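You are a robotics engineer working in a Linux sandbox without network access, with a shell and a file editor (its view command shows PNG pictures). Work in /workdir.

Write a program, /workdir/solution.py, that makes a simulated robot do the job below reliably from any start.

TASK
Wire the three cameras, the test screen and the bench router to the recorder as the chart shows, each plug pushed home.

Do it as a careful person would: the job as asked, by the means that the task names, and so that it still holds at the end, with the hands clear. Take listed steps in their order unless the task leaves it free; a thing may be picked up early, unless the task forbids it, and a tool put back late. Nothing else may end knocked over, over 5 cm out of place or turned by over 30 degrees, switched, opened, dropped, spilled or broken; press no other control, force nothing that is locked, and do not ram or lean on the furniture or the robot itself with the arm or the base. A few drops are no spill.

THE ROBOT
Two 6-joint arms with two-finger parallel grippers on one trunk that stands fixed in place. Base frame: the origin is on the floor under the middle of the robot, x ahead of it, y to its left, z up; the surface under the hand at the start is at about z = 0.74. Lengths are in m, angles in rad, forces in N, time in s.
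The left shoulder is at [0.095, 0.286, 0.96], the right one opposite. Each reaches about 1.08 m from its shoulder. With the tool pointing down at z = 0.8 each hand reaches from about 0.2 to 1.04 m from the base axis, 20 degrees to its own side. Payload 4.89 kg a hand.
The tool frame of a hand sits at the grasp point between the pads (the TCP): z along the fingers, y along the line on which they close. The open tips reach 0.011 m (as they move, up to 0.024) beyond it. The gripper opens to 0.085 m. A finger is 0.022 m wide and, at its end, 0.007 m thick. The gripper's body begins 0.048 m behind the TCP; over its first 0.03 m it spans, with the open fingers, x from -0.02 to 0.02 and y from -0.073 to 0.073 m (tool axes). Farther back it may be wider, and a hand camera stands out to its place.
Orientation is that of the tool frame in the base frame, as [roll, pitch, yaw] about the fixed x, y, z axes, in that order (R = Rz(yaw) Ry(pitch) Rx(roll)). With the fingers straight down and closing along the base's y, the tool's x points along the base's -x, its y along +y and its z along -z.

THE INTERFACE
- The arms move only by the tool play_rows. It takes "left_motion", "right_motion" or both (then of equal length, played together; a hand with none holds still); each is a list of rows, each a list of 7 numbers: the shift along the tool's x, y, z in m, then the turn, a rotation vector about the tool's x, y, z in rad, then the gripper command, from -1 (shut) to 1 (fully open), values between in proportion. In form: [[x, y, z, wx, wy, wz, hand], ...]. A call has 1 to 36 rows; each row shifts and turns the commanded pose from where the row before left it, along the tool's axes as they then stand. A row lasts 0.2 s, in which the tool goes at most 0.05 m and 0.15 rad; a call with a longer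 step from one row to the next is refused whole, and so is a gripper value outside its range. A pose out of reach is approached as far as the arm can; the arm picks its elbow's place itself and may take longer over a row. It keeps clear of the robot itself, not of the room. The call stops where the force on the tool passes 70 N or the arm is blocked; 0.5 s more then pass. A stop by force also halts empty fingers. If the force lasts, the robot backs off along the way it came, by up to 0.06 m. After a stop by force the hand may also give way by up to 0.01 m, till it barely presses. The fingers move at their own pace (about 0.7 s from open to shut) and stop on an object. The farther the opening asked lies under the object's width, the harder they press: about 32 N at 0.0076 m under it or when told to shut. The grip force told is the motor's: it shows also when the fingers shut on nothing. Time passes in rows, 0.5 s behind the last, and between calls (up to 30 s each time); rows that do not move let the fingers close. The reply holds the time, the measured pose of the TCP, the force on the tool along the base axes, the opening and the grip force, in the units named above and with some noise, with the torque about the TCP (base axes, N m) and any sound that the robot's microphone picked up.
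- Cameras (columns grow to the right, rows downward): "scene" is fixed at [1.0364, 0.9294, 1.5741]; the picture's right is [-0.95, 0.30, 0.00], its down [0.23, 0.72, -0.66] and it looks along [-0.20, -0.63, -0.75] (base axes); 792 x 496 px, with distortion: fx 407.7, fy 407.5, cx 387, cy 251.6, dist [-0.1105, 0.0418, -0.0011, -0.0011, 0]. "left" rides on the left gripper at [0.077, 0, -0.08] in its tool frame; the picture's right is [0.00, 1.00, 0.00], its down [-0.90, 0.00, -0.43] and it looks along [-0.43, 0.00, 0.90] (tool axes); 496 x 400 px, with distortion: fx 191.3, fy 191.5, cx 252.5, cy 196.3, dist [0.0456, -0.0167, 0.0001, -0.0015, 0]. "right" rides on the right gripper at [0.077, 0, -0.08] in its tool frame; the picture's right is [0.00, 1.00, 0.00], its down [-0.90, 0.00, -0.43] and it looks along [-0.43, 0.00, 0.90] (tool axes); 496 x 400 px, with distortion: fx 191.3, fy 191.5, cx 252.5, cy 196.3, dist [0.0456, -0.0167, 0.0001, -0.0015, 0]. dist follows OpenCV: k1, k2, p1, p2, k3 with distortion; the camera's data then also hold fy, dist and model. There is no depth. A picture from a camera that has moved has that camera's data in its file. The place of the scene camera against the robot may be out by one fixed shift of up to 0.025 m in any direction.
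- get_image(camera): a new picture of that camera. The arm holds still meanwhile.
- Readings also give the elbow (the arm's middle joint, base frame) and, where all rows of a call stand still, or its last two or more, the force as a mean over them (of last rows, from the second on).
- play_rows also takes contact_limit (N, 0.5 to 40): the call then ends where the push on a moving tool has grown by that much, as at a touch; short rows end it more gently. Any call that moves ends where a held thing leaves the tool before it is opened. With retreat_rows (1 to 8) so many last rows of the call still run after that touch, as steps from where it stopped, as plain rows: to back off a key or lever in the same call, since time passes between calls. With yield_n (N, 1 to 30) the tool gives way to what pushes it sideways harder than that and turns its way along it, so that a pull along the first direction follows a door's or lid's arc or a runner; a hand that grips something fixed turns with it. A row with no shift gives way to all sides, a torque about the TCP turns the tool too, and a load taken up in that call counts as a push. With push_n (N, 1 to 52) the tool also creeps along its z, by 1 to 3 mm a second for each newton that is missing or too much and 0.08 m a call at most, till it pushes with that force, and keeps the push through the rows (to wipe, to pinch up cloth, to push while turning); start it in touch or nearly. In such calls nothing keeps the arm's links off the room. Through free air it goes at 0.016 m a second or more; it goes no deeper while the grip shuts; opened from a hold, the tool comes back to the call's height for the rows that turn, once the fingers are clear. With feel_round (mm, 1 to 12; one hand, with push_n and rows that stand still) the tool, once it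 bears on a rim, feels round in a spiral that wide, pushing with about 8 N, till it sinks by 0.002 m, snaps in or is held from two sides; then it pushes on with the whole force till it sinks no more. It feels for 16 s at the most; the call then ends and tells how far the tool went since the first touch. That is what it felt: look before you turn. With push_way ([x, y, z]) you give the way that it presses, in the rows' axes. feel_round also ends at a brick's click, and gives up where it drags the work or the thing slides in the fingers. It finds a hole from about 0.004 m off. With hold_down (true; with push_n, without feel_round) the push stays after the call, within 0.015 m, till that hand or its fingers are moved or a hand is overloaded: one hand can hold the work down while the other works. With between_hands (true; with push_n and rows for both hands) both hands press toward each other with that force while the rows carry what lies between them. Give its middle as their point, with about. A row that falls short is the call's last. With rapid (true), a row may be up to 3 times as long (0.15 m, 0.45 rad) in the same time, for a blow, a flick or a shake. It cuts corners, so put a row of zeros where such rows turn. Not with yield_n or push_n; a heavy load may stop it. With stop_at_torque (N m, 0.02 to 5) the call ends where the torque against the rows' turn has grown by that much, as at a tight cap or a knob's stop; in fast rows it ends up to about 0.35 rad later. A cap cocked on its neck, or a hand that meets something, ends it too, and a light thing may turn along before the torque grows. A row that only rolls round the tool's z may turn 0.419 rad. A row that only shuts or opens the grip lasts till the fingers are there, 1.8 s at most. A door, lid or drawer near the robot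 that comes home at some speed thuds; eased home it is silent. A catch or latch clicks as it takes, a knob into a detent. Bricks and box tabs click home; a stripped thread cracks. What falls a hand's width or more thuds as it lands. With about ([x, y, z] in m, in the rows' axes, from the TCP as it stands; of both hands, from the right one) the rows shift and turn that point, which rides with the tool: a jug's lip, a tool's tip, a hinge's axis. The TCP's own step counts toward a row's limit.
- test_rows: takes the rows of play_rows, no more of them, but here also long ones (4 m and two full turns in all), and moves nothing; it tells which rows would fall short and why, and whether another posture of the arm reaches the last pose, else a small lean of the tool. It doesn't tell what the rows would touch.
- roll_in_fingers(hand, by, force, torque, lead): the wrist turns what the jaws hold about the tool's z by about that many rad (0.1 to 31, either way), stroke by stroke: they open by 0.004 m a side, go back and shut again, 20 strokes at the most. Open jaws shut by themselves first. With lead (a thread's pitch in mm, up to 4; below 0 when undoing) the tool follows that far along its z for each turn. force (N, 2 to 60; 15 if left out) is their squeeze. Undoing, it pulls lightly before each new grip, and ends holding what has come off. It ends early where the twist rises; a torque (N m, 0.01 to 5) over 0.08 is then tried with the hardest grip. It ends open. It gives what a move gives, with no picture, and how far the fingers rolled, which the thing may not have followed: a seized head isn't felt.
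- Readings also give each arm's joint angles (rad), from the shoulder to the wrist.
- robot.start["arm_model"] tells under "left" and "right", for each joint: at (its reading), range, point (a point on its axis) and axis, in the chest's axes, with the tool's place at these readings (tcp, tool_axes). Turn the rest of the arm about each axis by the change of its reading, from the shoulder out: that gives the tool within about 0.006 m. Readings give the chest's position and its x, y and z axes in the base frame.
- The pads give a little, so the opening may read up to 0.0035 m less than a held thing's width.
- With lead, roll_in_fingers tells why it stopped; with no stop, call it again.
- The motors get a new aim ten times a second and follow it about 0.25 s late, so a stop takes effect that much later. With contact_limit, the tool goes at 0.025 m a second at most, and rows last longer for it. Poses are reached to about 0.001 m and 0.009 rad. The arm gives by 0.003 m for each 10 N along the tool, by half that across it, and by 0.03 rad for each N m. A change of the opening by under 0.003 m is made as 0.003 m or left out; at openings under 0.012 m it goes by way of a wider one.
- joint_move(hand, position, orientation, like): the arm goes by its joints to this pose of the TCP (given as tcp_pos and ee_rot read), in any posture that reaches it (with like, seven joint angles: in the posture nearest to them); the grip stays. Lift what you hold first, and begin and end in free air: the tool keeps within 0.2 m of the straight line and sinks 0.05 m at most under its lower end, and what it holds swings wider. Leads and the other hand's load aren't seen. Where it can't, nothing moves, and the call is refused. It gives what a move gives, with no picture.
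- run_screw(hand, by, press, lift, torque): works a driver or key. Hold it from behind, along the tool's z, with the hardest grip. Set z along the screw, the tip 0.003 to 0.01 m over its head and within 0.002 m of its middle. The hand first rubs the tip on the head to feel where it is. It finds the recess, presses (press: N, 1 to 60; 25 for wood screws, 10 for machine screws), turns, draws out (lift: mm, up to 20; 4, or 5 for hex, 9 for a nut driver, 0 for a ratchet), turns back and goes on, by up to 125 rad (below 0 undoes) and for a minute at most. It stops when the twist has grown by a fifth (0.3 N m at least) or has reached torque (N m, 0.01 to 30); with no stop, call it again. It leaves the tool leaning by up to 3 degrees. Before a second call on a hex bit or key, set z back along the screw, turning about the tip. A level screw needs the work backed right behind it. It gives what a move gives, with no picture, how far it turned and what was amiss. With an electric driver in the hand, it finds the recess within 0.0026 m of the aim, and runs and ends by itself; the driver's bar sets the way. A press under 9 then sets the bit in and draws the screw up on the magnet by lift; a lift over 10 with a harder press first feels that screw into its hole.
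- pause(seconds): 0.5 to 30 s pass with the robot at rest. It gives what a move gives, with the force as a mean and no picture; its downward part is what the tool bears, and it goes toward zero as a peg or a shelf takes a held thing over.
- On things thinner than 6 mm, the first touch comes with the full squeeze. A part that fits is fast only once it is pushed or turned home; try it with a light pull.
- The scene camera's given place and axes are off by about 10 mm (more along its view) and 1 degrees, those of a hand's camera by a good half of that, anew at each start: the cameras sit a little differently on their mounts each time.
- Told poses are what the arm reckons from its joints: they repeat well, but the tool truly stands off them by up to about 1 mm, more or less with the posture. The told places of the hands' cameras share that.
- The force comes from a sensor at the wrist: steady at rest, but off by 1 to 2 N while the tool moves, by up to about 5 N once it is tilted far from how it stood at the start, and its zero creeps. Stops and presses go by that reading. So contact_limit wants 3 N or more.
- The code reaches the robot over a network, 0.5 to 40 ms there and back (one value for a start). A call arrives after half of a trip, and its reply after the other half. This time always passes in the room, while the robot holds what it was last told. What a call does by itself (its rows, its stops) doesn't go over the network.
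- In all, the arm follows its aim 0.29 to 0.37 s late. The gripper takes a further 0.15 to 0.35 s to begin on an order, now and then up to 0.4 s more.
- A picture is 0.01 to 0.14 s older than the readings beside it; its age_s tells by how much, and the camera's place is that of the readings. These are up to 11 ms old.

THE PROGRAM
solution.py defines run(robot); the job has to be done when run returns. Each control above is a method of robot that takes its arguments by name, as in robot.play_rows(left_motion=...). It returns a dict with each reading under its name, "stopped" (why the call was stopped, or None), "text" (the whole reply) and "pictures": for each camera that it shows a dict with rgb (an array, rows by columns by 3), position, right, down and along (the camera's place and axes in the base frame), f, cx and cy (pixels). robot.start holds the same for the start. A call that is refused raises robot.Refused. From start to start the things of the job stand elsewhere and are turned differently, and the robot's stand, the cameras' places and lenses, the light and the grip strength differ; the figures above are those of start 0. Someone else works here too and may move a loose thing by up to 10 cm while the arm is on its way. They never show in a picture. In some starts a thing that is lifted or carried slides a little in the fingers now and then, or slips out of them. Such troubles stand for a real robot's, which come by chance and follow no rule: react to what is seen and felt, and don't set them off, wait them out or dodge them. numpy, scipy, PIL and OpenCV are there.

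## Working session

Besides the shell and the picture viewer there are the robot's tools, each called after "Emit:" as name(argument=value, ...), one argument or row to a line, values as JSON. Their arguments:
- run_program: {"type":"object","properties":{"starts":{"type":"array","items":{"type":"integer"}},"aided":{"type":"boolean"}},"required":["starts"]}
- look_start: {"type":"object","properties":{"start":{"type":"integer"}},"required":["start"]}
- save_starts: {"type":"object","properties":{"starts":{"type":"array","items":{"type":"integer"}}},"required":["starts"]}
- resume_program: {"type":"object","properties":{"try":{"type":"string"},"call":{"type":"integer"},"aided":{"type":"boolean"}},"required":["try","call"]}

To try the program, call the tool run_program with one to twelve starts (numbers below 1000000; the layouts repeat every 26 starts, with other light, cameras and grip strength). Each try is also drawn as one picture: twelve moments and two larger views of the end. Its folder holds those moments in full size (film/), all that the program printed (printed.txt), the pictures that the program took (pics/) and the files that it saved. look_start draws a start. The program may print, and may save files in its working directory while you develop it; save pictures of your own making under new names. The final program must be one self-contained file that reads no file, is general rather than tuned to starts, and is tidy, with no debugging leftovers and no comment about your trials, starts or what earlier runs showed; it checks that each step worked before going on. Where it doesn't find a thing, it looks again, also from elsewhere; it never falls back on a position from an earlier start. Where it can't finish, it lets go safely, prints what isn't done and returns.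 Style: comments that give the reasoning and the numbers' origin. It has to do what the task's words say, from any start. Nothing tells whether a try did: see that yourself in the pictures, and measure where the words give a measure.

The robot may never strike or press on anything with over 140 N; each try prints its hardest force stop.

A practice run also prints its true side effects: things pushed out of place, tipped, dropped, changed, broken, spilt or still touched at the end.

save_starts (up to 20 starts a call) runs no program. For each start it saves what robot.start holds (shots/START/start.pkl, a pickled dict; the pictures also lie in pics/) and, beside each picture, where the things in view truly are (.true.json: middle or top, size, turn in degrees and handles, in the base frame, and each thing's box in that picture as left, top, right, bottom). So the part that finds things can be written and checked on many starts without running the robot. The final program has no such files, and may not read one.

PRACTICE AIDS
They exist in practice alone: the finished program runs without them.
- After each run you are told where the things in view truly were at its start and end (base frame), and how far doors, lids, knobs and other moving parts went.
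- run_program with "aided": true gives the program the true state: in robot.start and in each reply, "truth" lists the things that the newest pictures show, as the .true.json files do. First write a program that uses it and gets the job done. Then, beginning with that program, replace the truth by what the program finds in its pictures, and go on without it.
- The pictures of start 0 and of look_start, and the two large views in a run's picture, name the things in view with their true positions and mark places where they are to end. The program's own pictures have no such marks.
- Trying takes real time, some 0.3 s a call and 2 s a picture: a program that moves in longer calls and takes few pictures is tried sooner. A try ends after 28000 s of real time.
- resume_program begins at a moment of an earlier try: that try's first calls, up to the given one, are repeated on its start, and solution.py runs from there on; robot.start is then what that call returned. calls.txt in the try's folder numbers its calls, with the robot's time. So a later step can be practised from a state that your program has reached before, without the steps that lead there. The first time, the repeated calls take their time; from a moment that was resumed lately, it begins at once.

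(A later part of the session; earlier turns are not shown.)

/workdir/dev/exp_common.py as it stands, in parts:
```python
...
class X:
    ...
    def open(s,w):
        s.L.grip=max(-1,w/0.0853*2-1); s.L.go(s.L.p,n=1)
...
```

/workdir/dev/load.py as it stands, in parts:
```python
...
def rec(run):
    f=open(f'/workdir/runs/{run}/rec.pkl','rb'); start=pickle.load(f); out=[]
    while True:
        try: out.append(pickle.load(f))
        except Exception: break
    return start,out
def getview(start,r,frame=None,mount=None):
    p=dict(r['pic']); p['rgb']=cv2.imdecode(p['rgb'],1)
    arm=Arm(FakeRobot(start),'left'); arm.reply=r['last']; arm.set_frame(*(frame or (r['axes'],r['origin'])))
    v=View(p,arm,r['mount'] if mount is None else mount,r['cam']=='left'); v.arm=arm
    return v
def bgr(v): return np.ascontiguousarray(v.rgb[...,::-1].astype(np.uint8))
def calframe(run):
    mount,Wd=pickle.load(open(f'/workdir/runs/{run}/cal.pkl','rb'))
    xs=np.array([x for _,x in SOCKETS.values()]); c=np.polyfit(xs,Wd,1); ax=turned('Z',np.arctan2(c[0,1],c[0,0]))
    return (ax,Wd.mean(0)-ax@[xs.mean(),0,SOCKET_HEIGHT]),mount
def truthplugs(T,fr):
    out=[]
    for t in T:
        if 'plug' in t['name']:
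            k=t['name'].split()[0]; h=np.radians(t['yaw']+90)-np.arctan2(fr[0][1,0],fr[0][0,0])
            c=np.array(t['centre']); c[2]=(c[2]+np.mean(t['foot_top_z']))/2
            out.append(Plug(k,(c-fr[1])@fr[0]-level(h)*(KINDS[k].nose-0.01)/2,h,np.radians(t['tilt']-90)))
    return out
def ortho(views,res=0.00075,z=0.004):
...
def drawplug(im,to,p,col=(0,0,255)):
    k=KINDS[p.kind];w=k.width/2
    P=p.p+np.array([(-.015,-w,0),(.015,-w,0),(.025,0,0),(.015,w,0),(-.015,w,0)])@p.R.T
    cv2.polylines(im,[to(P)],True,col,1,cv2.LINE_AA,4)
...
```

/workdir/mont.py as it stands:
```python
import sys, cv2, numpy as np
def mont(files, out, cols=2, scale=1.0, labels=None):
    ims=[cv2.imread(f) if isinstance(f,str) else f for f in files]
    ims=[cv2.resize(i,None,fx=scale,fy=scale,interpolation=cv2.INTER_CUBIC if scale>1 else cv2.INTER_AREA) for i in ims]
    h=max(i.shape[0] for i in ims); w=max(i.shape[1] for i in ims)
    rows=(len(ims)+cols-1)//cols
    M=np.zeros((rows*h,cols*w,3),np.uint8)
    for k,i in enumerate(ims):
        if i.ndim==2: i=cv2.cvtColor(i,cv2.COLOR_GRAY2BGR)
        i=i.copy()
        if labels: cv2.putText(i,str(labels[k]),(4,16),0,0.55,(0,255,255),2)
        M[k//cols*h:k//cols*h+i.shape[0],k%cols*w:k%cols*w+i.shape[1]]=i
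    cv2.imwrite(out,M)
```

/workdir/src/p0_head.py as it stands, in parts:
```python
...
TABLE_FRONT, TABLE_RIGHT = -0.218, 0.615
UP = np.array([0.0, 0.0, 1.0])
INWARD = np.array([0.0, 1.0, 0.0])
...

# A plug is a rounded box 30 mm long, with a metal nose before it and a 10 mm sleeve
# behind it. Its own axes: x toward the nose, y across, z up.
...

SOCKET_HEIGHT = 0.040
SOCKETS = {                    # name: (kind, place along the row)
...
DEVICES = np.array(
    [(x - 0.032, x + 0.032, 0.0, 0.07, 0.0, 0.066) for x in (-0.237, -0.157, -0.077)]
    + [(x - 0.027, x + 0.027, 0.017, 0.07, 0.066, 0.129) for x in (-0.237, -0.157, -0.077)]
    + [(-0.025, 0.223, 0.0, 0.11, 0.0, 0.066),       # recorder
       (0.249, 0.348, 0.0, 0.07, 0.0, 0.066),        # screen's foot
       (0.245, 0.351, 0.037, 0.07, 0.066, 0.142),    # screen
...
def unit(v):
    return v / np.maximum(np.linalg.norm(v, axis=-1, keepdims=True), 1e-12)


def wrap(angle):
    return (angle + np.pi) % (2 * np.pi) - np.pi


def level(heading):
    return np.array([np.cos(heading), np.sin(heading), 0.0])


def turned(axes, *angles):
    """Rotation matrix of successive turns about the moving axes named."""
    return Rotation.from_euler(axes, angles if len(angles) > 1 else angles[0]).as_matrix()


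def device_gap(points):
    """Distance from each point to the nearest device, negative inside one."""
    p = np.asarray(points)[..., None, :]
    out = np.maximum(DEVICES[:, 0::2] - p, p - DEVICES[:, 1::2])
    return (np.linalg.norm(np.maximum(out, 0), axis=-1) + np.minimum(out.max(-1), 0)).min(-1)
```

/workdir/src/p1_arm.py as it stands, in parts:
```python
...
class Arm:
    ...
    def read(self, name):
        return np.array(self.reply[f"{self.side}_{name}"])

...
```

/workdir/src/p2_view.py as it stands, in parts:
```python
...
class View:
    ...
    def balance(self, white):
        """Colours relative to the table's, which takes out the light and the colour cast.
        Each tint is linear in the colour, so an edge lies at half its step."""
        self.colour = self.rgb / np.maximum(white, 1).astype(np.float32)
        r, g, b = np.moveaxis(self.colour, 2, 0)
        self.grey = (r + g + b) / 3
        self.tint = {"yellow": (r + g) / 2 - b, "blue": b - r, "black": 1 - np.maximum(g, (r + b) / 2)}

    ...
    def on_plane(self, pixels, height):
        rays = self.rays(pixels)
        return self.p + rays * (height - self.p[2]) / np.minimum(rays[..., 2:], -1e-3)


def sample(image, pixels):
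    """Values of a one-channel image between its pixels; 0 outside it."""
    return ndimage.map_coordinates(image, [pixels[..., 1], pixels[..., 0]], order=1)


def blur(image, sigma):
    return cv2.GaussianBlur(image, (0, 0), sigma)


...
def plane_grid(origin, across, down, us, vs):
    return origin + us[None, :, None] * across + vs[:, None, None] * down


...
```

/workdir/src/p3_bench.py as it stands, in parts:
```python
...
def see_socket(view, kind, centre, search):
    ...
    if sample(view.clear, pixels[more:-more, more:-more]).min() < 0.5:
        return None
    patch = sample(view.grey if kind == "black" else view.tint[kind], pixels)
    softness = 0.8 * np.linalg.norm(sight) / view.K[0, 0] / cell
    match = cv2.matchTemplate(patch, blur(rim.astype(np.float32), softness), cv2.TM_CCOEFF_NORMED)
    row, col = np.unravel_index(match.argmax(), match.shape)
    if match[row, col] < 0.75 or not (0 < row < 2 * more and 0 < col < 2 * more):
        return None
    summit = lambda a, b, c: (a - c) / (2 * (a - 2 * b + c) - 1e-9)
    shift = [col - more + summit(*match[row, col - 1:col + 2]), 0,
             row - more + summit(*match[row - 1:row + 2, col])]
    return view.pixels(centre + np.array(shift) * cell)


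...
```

View /workdir/v/a.png

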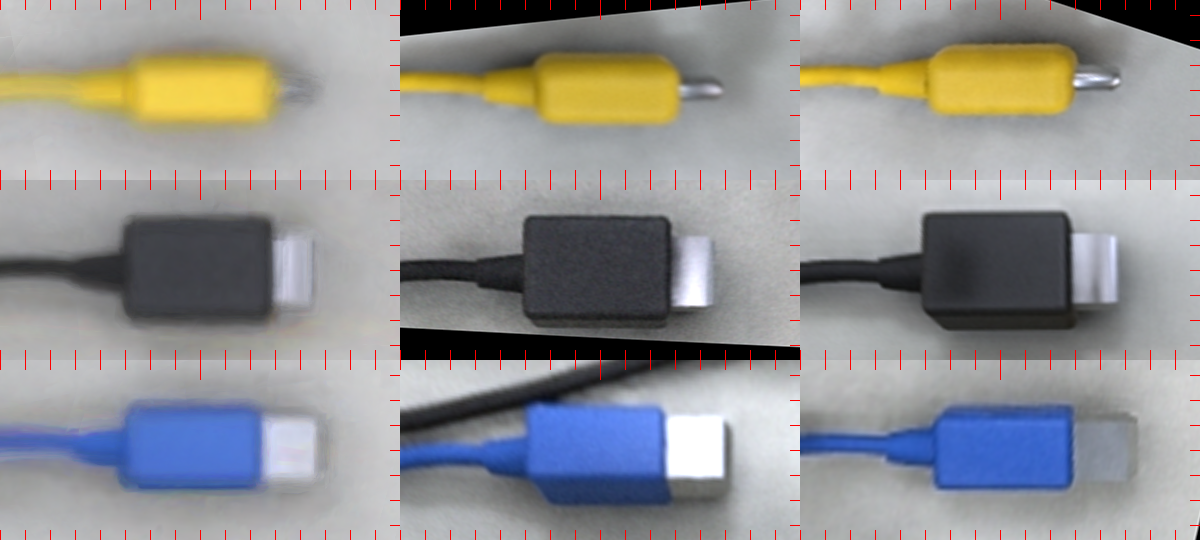

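```bash
cd /workdir && python - <<'E'
import re
s=open('src/p0_head.py').read()
a=s.index('# A plug is a rounded box'); b=s.index('SOCKET_HEIGHT =')
s=s[:a]+'''# A plug is a rounded box with a metal nose before it and a sleeve behind it. Its own
# axes: x toward the nose, y across, z up.
Kind = namedtuple("Kind", "length width height rounding nose leads")
KINDS = {
    "yellow": Kind(0.030, 0.013, 0.013, 0.0035, 0.010, 3),
    "black": Kind(0.030, 0.021, 0.012, 0.0020, 0.009, 1),
    "blue": Kind(0.028, 0.015, 0.013, 0.0012, 0.013, 1),
}
SLEEVE = 0.010
CORD_LENGTH, CORD_RADIUS = 0.360, 0.0022     # from sleeve to sleeve

'''+s[b:]
open('src/p0_head.py','w').write(s)
E
cat > src/p4_leads.py <<'E'
# -------------------------------------------------------------------- finding the leads

class Plug(namedtuple("Plug", "kind p heading pitch roll socket", defaults=(0.0, 0.0, None))):
    """A plug by the middle of its body; pitch is positive with the nose down."""

    @property
    def size(self):
        return KINDS[self.kind]

    @property
    def half(self):
        return np.array(self.size[:3]) / 2

    @property
    def R(self):
        return turned("ZYX", self.heading, self.pitch, self.roll)

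    def along(self, x):
        return self.p + np.multiply.outer(x, self.R[:, 0])

    @property
    def tail(self):
        return self.along(-self.half[0] - SLEEVE)

    @property
    def tip(self):
        return self.along(self.half[0] + self.size.nose)

    def gap(self, points):
        """Distance from each point to the body, negative inside it."""
        return box_gap(abs((points - self.p) @ self.R) - self.half)


class Lead(namedtuple("Lead", "plug other cord")):
    """Two plugs and the line of the cord from the first to the second."""

    def reversed(self):
        return Lead(self.other, self.plug, self.cord[::-1])


def read_colours(view):
    """Give the view, for each kind, how much every pixel looks like such a lead (share)
    and whether that tells anything (telling): black shows only against the bare table."""
    rows, cols = view.grey.shape
    u, v = np.meshgrid(np.arange(0, cols, 4) + 1.5, np.arange(0, rows, 4) + 1.5)
    spots = view.on_plane(np.stack([u, v], -1), 0.0)
    x, y = spots[..., 0], spots[..., 1]
    room = np.minimum.reduce([y - TABLE_FRONT, 0.1 - y, TABLE_RIGHT - x, x + 0.7])
    for height in (0.0, 0.03, 0.06):
        room = np.minimum(room, device_gap(spots + (view.p - spots) * height / view.p[2]))
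    bare = (cv2.resize(room, (cols, rows)) > 0.004) & (view.clear > 0)
    if bare.sum() > 2000:
        view.balance(np.median(view.rgb[bare], 0))
    r, g, b = np.moveaxis(blur(view.colour, 0.6), 2, 0)
    yellow = ramp((np.minimum(r, 1.2 * g) - b) / (r + 0.2), 0.10, 0.40)
    blue = ramp((b - r) / (b + 0.2), 0.10, 0.33)
    # The table's own brightness is what is left when everything small and dark is wiped
    # out, less the shade at the foot of the devices.
    light = np.maximum(np.maximum(r, g), b)
    behind = blur(cv2.morphologyEx(blur(light, 1), cv2.MORPH_CLOSE, np.ones((45, 45))), 2)
    shade = cv2.resize(0.55 + 0.65 * ramp(device_gap(spots), 0, 0.05), (cols, rows))
    black = ramp(light / np.clip(behind, 0.3, shade), 0.75, 0.5) * (1 - np.maximum(yellow, blue))
    view.share = {"yellow": yellow, "blue": blue, "black": black.astype(np.float32)}
    view.telling = {"yellow": view.clear, "blue": view.clear, "black": bare.astype(np.float32)}
    return view


class Space:
    """The space over the strip in 2 mm cells. A cell is filled with a colour as far as
    all the views that see it show that colour there."""
    CELL = 0.002
    CORNER = np.array([-0.56, -0.274, 0.0])
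    SHAPE = (600, 144, 42)

    def __init__(self, views):
        nx, ny, nz = self.SHAPE
        self.filled = {kind: np.zeros(self.SHAPE, np.float32) for kind in KINDS}
        self.seen = {kind: np.zeros(self.SHAPE, np.uint8) for kind in KINDS}
        # The projection is smooth: work it out for every sixth cell and interpolate.
        xs, ys = ((np.arange(-1, n // 6 + 1) * 6 + 2.5) * self.CELL for n in (nx, ny))
        layers = []
        for view in views:
            shares = np.dstack([view.share[kind] for kind in KINDS])
            # A lead of another colour in the way is no sign that the cell is empty.
            hidden = np.clip(shares.sum(2, keepdims=True) - shares, 0, 1)
            unlike = (1 - shares) * (1 - 0.4 * hidden) * view.clear[..., None]
            layers.append((view, unlike, np.dstack([view.telling[kind] for kind in KINDS] + [view.clear])))
        for k in range(nz):
            grid = plane_grid(self.CORNER + k * self.CELL * UP, level(0), INWARD, xs, ys)
            doubt, weight = np.zeros((ny, nx, 3), np.float32), np.zeros((ny, nx, 4), np.float32)
            for view, unlike, telling in layers:
                sharp = ramp(np.linalg.norm(grid - view.p, axis=-1), 0.48, 0.36)
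                coarse = np.dstack([np.clip(view.pixels(grid), -999, 1999), sharp]).astype(np.float32)
                fine = cv2.resize(coarse, None, fx=6, fy=6)[6:-6, 6:-6]
                pixels, sharp = np.ascontiguousarray(fine[..., :2]), fine[..., 2:]
                weight += cv2.remap(telling, pixels, None, cv2.INTER_LINEAR) * sharp
                doubt += cv2.remap(unlike, pixels, None, cv2.INTER_LINEAR) ** 2 * sharp
            for n, kind in enumerate(KINDS):
                seen = (weight[..., n] > 0.3) * (1 + (weight[..., 3] > 1.3))
                filled = 1 - np.sqrt(doubt[..., n] / np.maximum(weight[..., n], 0.3))
                self.filled[kind][:, :, k], self.seen[kind][:, :, k] = (filled * (seen > 0)).clip(0).T, seen.T

    def at(self, grid, points, order=1):
        return ndimage.map_coordinates(grid, np.moveaxis((points - self.CORNER) / self.CELL, -1, 0), order=order)


def outline(plug, view):
    """Points round the plug's body as the view sees it, in the plug's axes, with their
    pixels and outward directions: the hull of the corners, widened by the rounding."""
    rounding = plug.size.rounding
    corners = np.array(list(itertools.product((-1, 1), repeat=3))) * (plug.half - rounding)
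    R = plug.R
    eye = (view.p - plug.p) @ R
    hull = cv2.convexHull(view.pixels(plug.p + corners @ R.T).astype(np.float32), returnPoints=False).ravel()
    points, normals = [], []
    for a, b in zip(corners[hull], corners[np.roll(hull, 1)]):
        normal = unit(np.cross(b - a, a - eye))
        normal *= np.sign(normal @ a)
        line = np.linspace(a, b, int(np.linalg.norm(b - a) / 0.002) + 2) + rounding * normal
        points.append(line)
        normals.append(np.tile(normal, (len(line), 1)))
    points, normals = np.vstack(points), np.vstack(normals)
    # Leave out where the sleeve, of the same colour, crosses the outline.
    sleeve = np.outer(-plug.half[0] - np.linspace(0.002, 0.016, 6), [1, 0, 0])
    apart = np.linalg.norm(np.cross(unit(points - eye)[:, None], sleeve - eye), axis=-1).min(1)
    points, normals = points[apart > 0.0048], normals[apart > 0.0048]
    pixels = view.pixels(plug.p + points @ R.T)
    return points, pixels, unit(view.pixels(plug.p + (points + 0.001 * normals) @ R.T) - pixels)


def find_edges(plug, view, reach):
    """Where the plug's colour ends along each outward direction, within reach (m), and
    at how many places that could have been seen."""
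    points, pixels, outward = outline(plug, view)
    scale = view.K[0, 0] / max((plug.p - view.p) @ view.R[:, 2], 0.03)
    steps = np.arange(-int(2 * reach * scale) - 2, int(2 * reach * scale) + 3) / 2

    def profile(image, offsets):
        return sample(image, pixels[:, None] + outward[:, None] * offsets[..., None])

    tint, share = blur(view.tint[plug.kind], 0.6), view.share[plug.kind]
    drop = profile(tint, steps - 0.7) - profile(tint, steps + 0.7)
    best = np.clip(np.argmax(drop * profile(share, steps - 1.5), 1), 1, len(steps) - 2)
    a, b, c = (drop[np.arange(len(best)), best + k] for k in (-1, 0, 1))
    offset = (steps[best] + np.clip(summit(a, b, c), -1, 1) / 2)[:, None]
    tells = profile(view.telling[plug.kind], offset + [-1.5, 2]).min(1) > 0.5
    good = tells & (b > 0.07) & (b >= np.maximum(a, c)) & (profile(share, offset - 1.5)[:, 0] > 0.4)
    return points[good], (pixels + outward * offset)[good], outward[good], tells.sum()


def fit_plug(plug, views, reaches=(0.005, 0.003, 0.002)):
    """Refine a plug's pose on its outlines. Returns it and the share of them that fits."""
    views = [view for view in views if np.linalg.norm(view.p - plug.p) < 0.42
             and sample(view.clear, view.pixels(plug.p[None]))[0] > 0.5]
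    for reach in reaches:
        edges = [(view, *find_edges(plug, view, reach)) for view in views]
        if sum(len(edge[1]) for edge in edges) < 15:
            return plug, 0.0
        start = np.r_[plug.p, plug[2:5]]

        def misfit(q):
            R = turned("ZYX", *q[3:])
            off = np.concatenate([((view.pixels(q[:3] + points @ R.T) - found) * outward).sum(1)
                                  for view, points, found, outward, _ in edges])
            # Stray edges count little. Where the views say little the plug lies level
            # on the table, and it is never in it.
            raised = q[2] - plug.half[2] - 0.012 * abs(q[4])
            return np.r_[np.arctan(off), (q - start)[:3] / 0.01, q[4] / 0.08, q[5] / 0.05,
                         np.arctan(raised / 0.001), min(raised, 0) / 0.0003]

        result = least_squares(misfit, start, x_scale=[0.001] * 3 + [0.05] * 3, max_nfev=12)
        plug = Plug(plug.kind, result.x[:3], *result.x[3:], plug.socket)
    return plug, (abs(result.fun[:-7]) < 0.8).sum() / max(sum(edge[-1] for edge in edges), 1)


def fullness(space, kind, centres, heading):
    """How far the colour fills a level plug's body at each centre, and the space round it."""
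    half = KINDS[kind].width / 2
    core = itertools.product(np.linspace(-0.011, 0.011, 5), (0.003 - half, half - 0.003), (-0.003, 0.003))
    shell = [*itertools.product((-0.01, 0, 0.01), (-half - 0.004, half + 0.004), [0.002]),
             *itertools.product((-0.019, 0.019), (0.001 - half, half - 0.001), [0.002])]
    return [space.at(space.filled[kind], centres[:, None] + np.array(list(points)) @ turned("Z", heading).T).mean(1)
            for points in (core, shell)]


def find_plugs(space, views, kind, seated):
    """Loose plugs of a kind as (quality, plug): lumps of the colour thicker than a cord."""
    solid = (space.filled[kind] > 0.55) & (space.seen[kind] == 2)
    labels, _ = ndimage.label(ndimage.uniform_filter(solid.astype(np.float32), 5) > 0.8)
    headings = np.arange(0, np.pi, np.pi / 18)
    found = []
    for k, box in enumerate(ndimage.find_objects(labels)):
        cells = (np.argwhere(labels[box] == k + 1) + [s.start for s in box]) * space.CELL + space.CORNER
        cells = cells[(device_gap(cells) > 0.005) & (cells[:, 2] > 0.005)]
        for plug in seated:
            cells = cells[plug.gap(cells) > 0.005]
        for _ in range(3):                       # plugs that touch make one lump
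            if len(cells) < 8:
                break
            some = cells[::len(cells) // 400 + 1]
            core, shell = np.moveaxis([fullness(space, kind, some, heading) for heading in headings], 1, 0)
            h, c = np.unravel_index(np.argmax(core - 0.5 * shell - 3 * some[:, 2]), core.shape)
            rough = Plug(kind, some[c], headings[h])
            plug, quality = fit_plug(rough, views)
            quality *= fullness(space, kind, plug.p[None], plug.heading)[0][0]
            if quality > 0.3 and device_gap(plug.p) > plug.half[1] - 0.002:
                found.append((quality, plug))
            cells = cells[np.minimum(plug.gap(cells), rough.gap(cells)) > 0.002]
    plugs = []
    for quality, plug in sorted(found, key=lambda item: -item[0]):
        spine = plug.along(np.linspace(-0.01, 0.01, 5))
        if all(other.gap(spine).min() > 0.002 for other in seated + [other for _, other in plugs]):
            plugs.append((quality, plug))
    return plugs


def either_way(space, plug):
    """The plug with its sleeve behind; both ways round if colour shows at both its ends."""
    sleeve = np.array(list(itertools.product((0.018, 0.021, 0.023), (-0.002, 0, 0.002), (0, 0.002))))
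    ways = plug, Plug(plug.kind, plug.p, plug.heading + np.pi, -plug.pitch, -plug.roll)
    shown = [space.at(space.filled[plug.kind], way.p + sleeve * [-1, 1, 1] @ way.R.T).mean() for way in ways]
    return [(way, max(shown) - value) for way, value in zip(ways, shown) if value > max(shown) - 0.25]


CORD_STEP = 0.005


def trace(space, plug, others):
    """Follow a plug's cord by a beam search for the smooth line, as long as a cord, that
    keeps to the colour. Returns (cost, points) for each of the other plugs at which it
    can end, and under None for the best line that ends anywhere."""
    filled, seen = space.filled[plug.kind], space.seen[plug.kind]
    bends = np.array(list(itertools.product((-0.4, -0.2, -0.08, 0, 0.08, 0.2, 0.4), (-0.25, -0.1, 0, 0.1, 0.25))))
    points, angles, cost = plug.tail[None], np.array([[plug.heading + np.pi, plug.pitch]]), np.zeros(1)
    history, ends = [(points, np.zeros(1, int))], {}
    steps = round(CORD_LENGTH / CORD_STEP)

    def path(index):
        line = []
        for layer, parents in reversed(history):
            line.append(layer[index])
            index = parents[index]
        return np.array(line[::-1])

    for n in range(1, steps + 7):
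        parents = np.repeat(np.arange(len(cost)), len(bends))
        angles = (angles[:, None] + bends).reshape(-1, 2)
        points = points[parents]
        steepest = np.arcsin(np.clip((CORD_RADIUS - points[:, 2]) / CORD_STEP, -0.95, 0.95))
        angles[:, 1] = np.clip(angles[:, 1], steepest, 1.25)           # the table bears it
        heading, climb = angles.T
        way = np.c_[np.cos(heading) * np.cos(climb), np.sin(heading) * np.cos(climb), np.sin(climb)]
        points = points + CORD_STEP * way
        unlike = np.where(space.at(seen, points, 0) > 0, 1 - space.at(filled, points), 0.55)
        cost = (cost[:, None] + 7 * (bends ** 2).sum(1)).ravel() + 2 * unlike ** 2 + 2 * points[:, 2]
        order = np.argsort(cost)[:12000]
        cell = np.c_[points[order] / 0.002, heading[order] / 0.15, climb[order] / 0.25]
        _, first = np.unique(np.round(cell).astype(np.int64) @ (1000 ** np.arange(5)), return_index=True)
        order = order[np.sort(first)]
        # Keep only so many in each 12 mm block, lest one cord crowd out a crossing one.
        block = np.floor(points[order] / 0.012).astype(np.int64) @ (1000 ** np.arange(3))
        by_block = np.argsort(block, kind="stable")
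        rank = np.arange(len(block)) - np.searchsorted(block[by_block], block[by_block])
        keep = order[np.sort(by_block[rank < 40])][:500]
        points, angles, cost, way = points[keep], angles[keep], cost[keep], way[keep]
        history.append((points, parents[keep]))
        for key, other in others.items() if n > steps - 8 else ():
            axis, gap = other.R[:, 0], other.tail - points
            beyond = np.clip(gap @ axis, -CORD_STEP, CORD_STEP)
            miss = np.linalg.norm(gap - np.outer(beyond, axis), axis=1)
            total = (cost * steps / n + (miss / 0.003) ** 2 + 8 * (1 - way @ axis)
                     + ((n * CORD_STEP + beyond - CORD_LENGTH) / 0.005) ** 2)
            best = total.argmin()
            if miss[best] < 0.012 and total[best] < ends.get(key, [np.inf])[0]:
                ends[key] = total[best], path(best)
        if n == steps:
            ends[None] = cost[0], path(0)
    return ends


def find_leads(space, views, kind, seated):
    """The leads of a kind, given its seated plugs, and the doubt that is left: of all the
    ways to join plugs by traced cords, the one that best accounts for the colour seen."""
    count = KINDS[kind].leads
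    ends = [(plug, 0.0) for plug in seated]
    for quality, plug in find_plugs(space, views, kind, seated)[:2 * count - len(seated) + 2]:
        ends += [(way, 15 * (1 - quality + lack)) for way, lack in either_way(space, plug)]
    options = {}
    for i, (plug, doubt) in enumerate(ends):
        others = {j: other for j, (other, _) in enumerate(ends) if other.p is not plug.p}
        for j, (cost, cord) in trace(space, plug, others).items():
            if j is None:                        # a plug must be there, though none showed
                way = unit(cord[-1] - cord[-3])
                other, lack = Plug(kind, cord[-1] + 0.025 * way, np.arctan2(way[1], way[0])), UNSEEN
            else:
                other, lack = ends[j]
            option = cost + doubt + lack, Lead(plug, other, cord)
            options[frozenset((i, j))] = min(option, options.get(frozenset((i, j)), option), key=lambda o: o[0])
    options = list(options.values())
    cells = np.argwhere((space.filled[kind] > 0.75) & (space.seen[kind] == 2)) * space.CELL + space.CORNER
    cells = cells[device_gap(cells) > 0.012]
    covers = [(cKDTree(lead.cord).query(cells)[0] < 0.007) | (lead.plug.gap(cells) < 0.005)
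              | (lead.other.gap(cells) < 0.005) for _, lead in options]
    ranking = []
    for choice in itertools.combinations(range(len(options)), count):
        leads = [options[k][1] for k in choice]
        plugs = [plug for lead in leads for plug in lead[:2]]
        if (sum(plug.socket is not None for plug in plugs) == len(seated)
                and all(a.gap(b.p) > 0.002 for a, b in itertools.combinations(plugs, 2))):
            # A 5 mm step of cord fills some 15 cells.
            left_over = (~np.any([covers[k] for k in choice], 0)).sum() / 15
            ranking.append((sum(options[k][0] for k in choice) + left_over, max(options[k][0] for k in choice), leads))
    return sorted(ranking, key=lambda item: item[0])


UNSEEN = 30.0

E
python - <<'E'
s=open('/workdir/src/p0_head.py').read()
a=s.index('def device_gap')
s=s[:a]+'''def ramp(value, zero, one):
    return np.clip((value - zero) / (one - zero), 0, 1)


def box_gap(out):
    """Distance to a box from how far a point lies outside it along each axis."""
    return np.linalg.norm(np.maximum(out, 0), axis=-1) + np.minimum(out.max(-1), 0)


def device_gap(points):
    """Distance from each point to the nearest device, negative inside one."""
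    p = np.asarray(points)[..., None, :]
    return box_gap(np.maximum(DEVICES[:, 0::2] - p, p - DEVICES[:, 1::2])).min(-1)


'''
open('/workdir/src/p0_head.py','w').write(s)
s=open('/workdir/src/p2_view.py').read()
s+='''def summit(a, b, c):
    """Where the parabola through three evenly spaced values peaks, from the middle one."""
    return (a - c) / (2 * (a - 2 * b + c) - 1e-9)


'''
open('/workdir/src/p2_view.py','w').write(s)
s=open('/workdir/src/p3_bench.py').read()
s=s.replace("    summit = lambda a, b, c: (a - c) / (2 * (a - 2 * b + c) - 1e-9)\n","")
open('/workdir/src/p3_bench.py','w').write(s)
E
cat >> dev/load.py <<'E'
COLS=[(255,0,255),(0,160,0),(255,128,0),(0,0,255),(0,255,255)]
def drawleads(im,to,leads):
    for i,l in enumerate(leads):
        cv2.polylines(im,[to(l.cord)],False,COLS[i%5],1,cv2.LINE_AA,4)
        for p in l[:2]: drawplug(im,to,p,COLS[i%5])
E
cat > dev/t_leads.py <<'E'
exec(open('dev/load.py').read())
ims=[];E=[]
for run in sorted(glob.glob('runs/006_*'),key=lambda r:int(r.split('start')[1])):
    run=run[5:]; start,R=rec(run); fr,mount=calframe(run); t=time.time()
    views=[read_colours(getview(start,r,fr,mount)) for r in R[2:8]]; t1=time.time()
    sp=Space(views); t2=time.time(); T=truthplugs(start['truth'],fr); im,to=ortho(views); s=run[9:]; L=[]
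    for kind in KINDS:
        rk=find_leads(sp,views,kind,[])
        s+=f' | {kind[:3]} '+' '.join(f'{a:.0f}/{b:.0f}' for a,b,_ in rk[:2])
        if not rk: continue
        L+=rk[0][2]
        for l in rk[0][2]:
          s+=f' L{(len(l.cord)-1)*5+1000*(l.other.tail-l.cord[-1])@l.other.R[:,0]:.0f}'
          for p in l[:2]:
            tr=min((x for x in T if x.kind==kind),key=lambda x:np.linalg.norm(x.p-p.p))
            e=np.r_[(p.p-tr.p)*1000,np.degrees(wrap(p.heading-tr.heading)),np.degrees(p.pitch-tr.pitch),np.degrees(p.roll)]
            s+=(str(e.round()) if abs(e[:3]).max()>2.5 or abs(e[3:]).max()>4 else '')
            if abs(e[:4]).max()<5: E.append(e)
    drawleads(im,to,L); print(s)
    ims.append(im)
print(t1-t,t2-t1,time.time()-t2); print(np.mean(E,0),np.std(E,0))
mont(ims[:4],'v/a.png',1); mont(ims[4:8],'v/b.png',1); mont(ims[8:],'v/c.png',1)
E
python dev/t_leads.py
```

```text
0 | yel 98/9 125/35 L356 L355 L356 | bla 117/7 153/33 L357 | blu 32/9 51/36 L359[ 1. -1.  1. -1.  0.  5.]
1 | yel 144/17 169/44 L355[-0. -0.  1. -2.  5. -4.] L354[-2.  1.  1. -3. -5.  6.] L355[-2.  1.  0. -4.  0. -1.] | bla 106/7 134/33 L357 | blu 26/15 50/40 L357[-0. -0.  1.  2.  1.  6.]
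4 | yel 110/32 134/55 L354[ 0.  1. -0. -1. -3.  5.][ 1.  2. -1. -1.  2. -5.] L356[ 3.  1. -1.  0. -1. -0.][ 3.  0. -1. -2. -0. -1.] L356[ 1.  1. -1.  0. -1.  5.][ 2.  1. -0.  5.  1.  1.] | bla 130/17 157/42 L357 | blu 36/20 57/44 L359[ 2.  0.  0.  2. -3.  7.]
5 | yel 147/10 174/35 L355[-2. -1.  0.  1.  1.  4.][-1. -1.  1. -1.  6. -3.] L355 L356 | bla 129/6 171/33 L357 | blu 25/9 53/36 L358[-3. -1.  0. -3. -1. -4.][-1. -1.  1. -2.  3.  5.]
8 | yel 90/17 117/37 L355[ 1.  1.  1. -2.  3. -4.] L356 L356 | bla 121/5 161/33 L357 | blu 56/24 76/50 L359[0. 2. 0. 5. 0. 2.][ 1.  3. -0. -0.  1. -2.]
10 | yel 128/13 157/38 L356[-0.  0.  1. -2. 13.  3.] L355 L356 | bla 88/6 126/33 L357 | blu 50/40 97/53 L361[1. 0. 1. 4. 0. 2.][-0.  4.  3. -4.  0.  0.]
13 | yel 89/16 115/38 L356 L355 L357[ 0.  1. -0.  0.  2. -5.] | bla 176/13 197/41 L358 | blu 25/18 53/45 L358[ 1.  1.  1.  1.  2. -5.]
14 | yel 110/7 138/34 L355 L356[-1.  1.  0.  2.  5.  1.] L356 | bla 50/9 94/36 L358 | blu 30/11 54/37 L359
16 | yel 97/35 124/38 L354 L354[-0. -1.  1. -1.  5. -2.] L360[-6.  4. -4. -6.  0.  0.] | bla 208/15 234/39 L357 | blu 29/14 54/38 L358
19 | yel 128/13 153/35 L357[-0. -0.  0. -1. -1.  5.] L354[-1. -0.  1.  3.  4.  1.] L356[1. 1. 0. 1. 0. 5.] | bla 326/16 348/37 L357[ 1. -1.  0.  0. -6.  1.] | blu 34/13 61/39 L359
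24 | yel 96/12 123/39 L354 L356[-1.  1.  2. -1.  2. -4.] L356 | bla 152/15 171/36 L357 | blu 23/9 65/36 L359
25 | yel 176/10 203/35 L356 L355 L354 | bla 141/36 L360[ 4. -3. -4. -7.  0.  0.] | blu 31/14 53/39 L359[-1. -1.  1.  5. -4. -1.][-1.  1.  0. -5.  2. -3.]
0.528369665145874 1.1254887580871582 4.878205060958862
[-0.0439  0.2944  0.5239 -0.028   0.7863  0.1766] [1.0717 0.93   0.589  2.0629 2.1675 2.4715]
```

```bash
cd /workdir && python - <<'E'
s=open('src/p4_leads.py').read()
s=s.replace("best = np.clip(np.argmax(drop * profile(share, steps - 1.5), 1), 1, len(steps) - 2)",
"ending = profile(share, steps - 1.5) * (1.1 - profile(share, steps + 2))\n    best = np.clip(np.argmax(drop * ending, 1), 1, len(steps) - 2)")
open('src/p4_leads.py','w').write(s)
s=open('src/p0_head.py').read()
s=s.replace("0.360, 0.0022","0.356, 0.0022")
open('src/p0_head.py','w').write(s)
E
python dev/t_leads.py | tail -4; python - <<'E'
exec(open('/workdir/dev/load.py').read())
ims=[]
for s in (0,1,4,5,8,13):
    run=f'006_start{s}'; start,R=rec(run); v=getview(start,R[1]); ims.append(bgr(v)[::-1,::-1])
print(v.arm.hand_length,v.arm.wrist_link,v.arm.span,v.arm.roll_range)
mont(ims,'/workdir/v/a.png',3)
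E
```

```text
24 | yel 115/20 138/44 L354 L355 L356 | bla 156/18 177/38 L358 | blu 30/14 58/38 L359
25 | yel 208/24 229/41 L355 L354 L355[-1.  0.  1.  3.  4.  0.] | bla 145/40 L355[-2. -2. -4. -5.  0.  0.] | blu 39/21 58/41 L358[ 0. -0.  1. -6.  6. -2.]
0.5221943855285645 1.0714020729064941 4.716592788696289
[-0.0649  0.2066  0.4746 -0.0839  0.6023 -0.0264] [1.1246 0.9559 0.6803 2.0013 1.9913 1.209 ]
0.24209624 0.09998144999999996 0.8169746336637457 [-3.05433, 3.05433]
```

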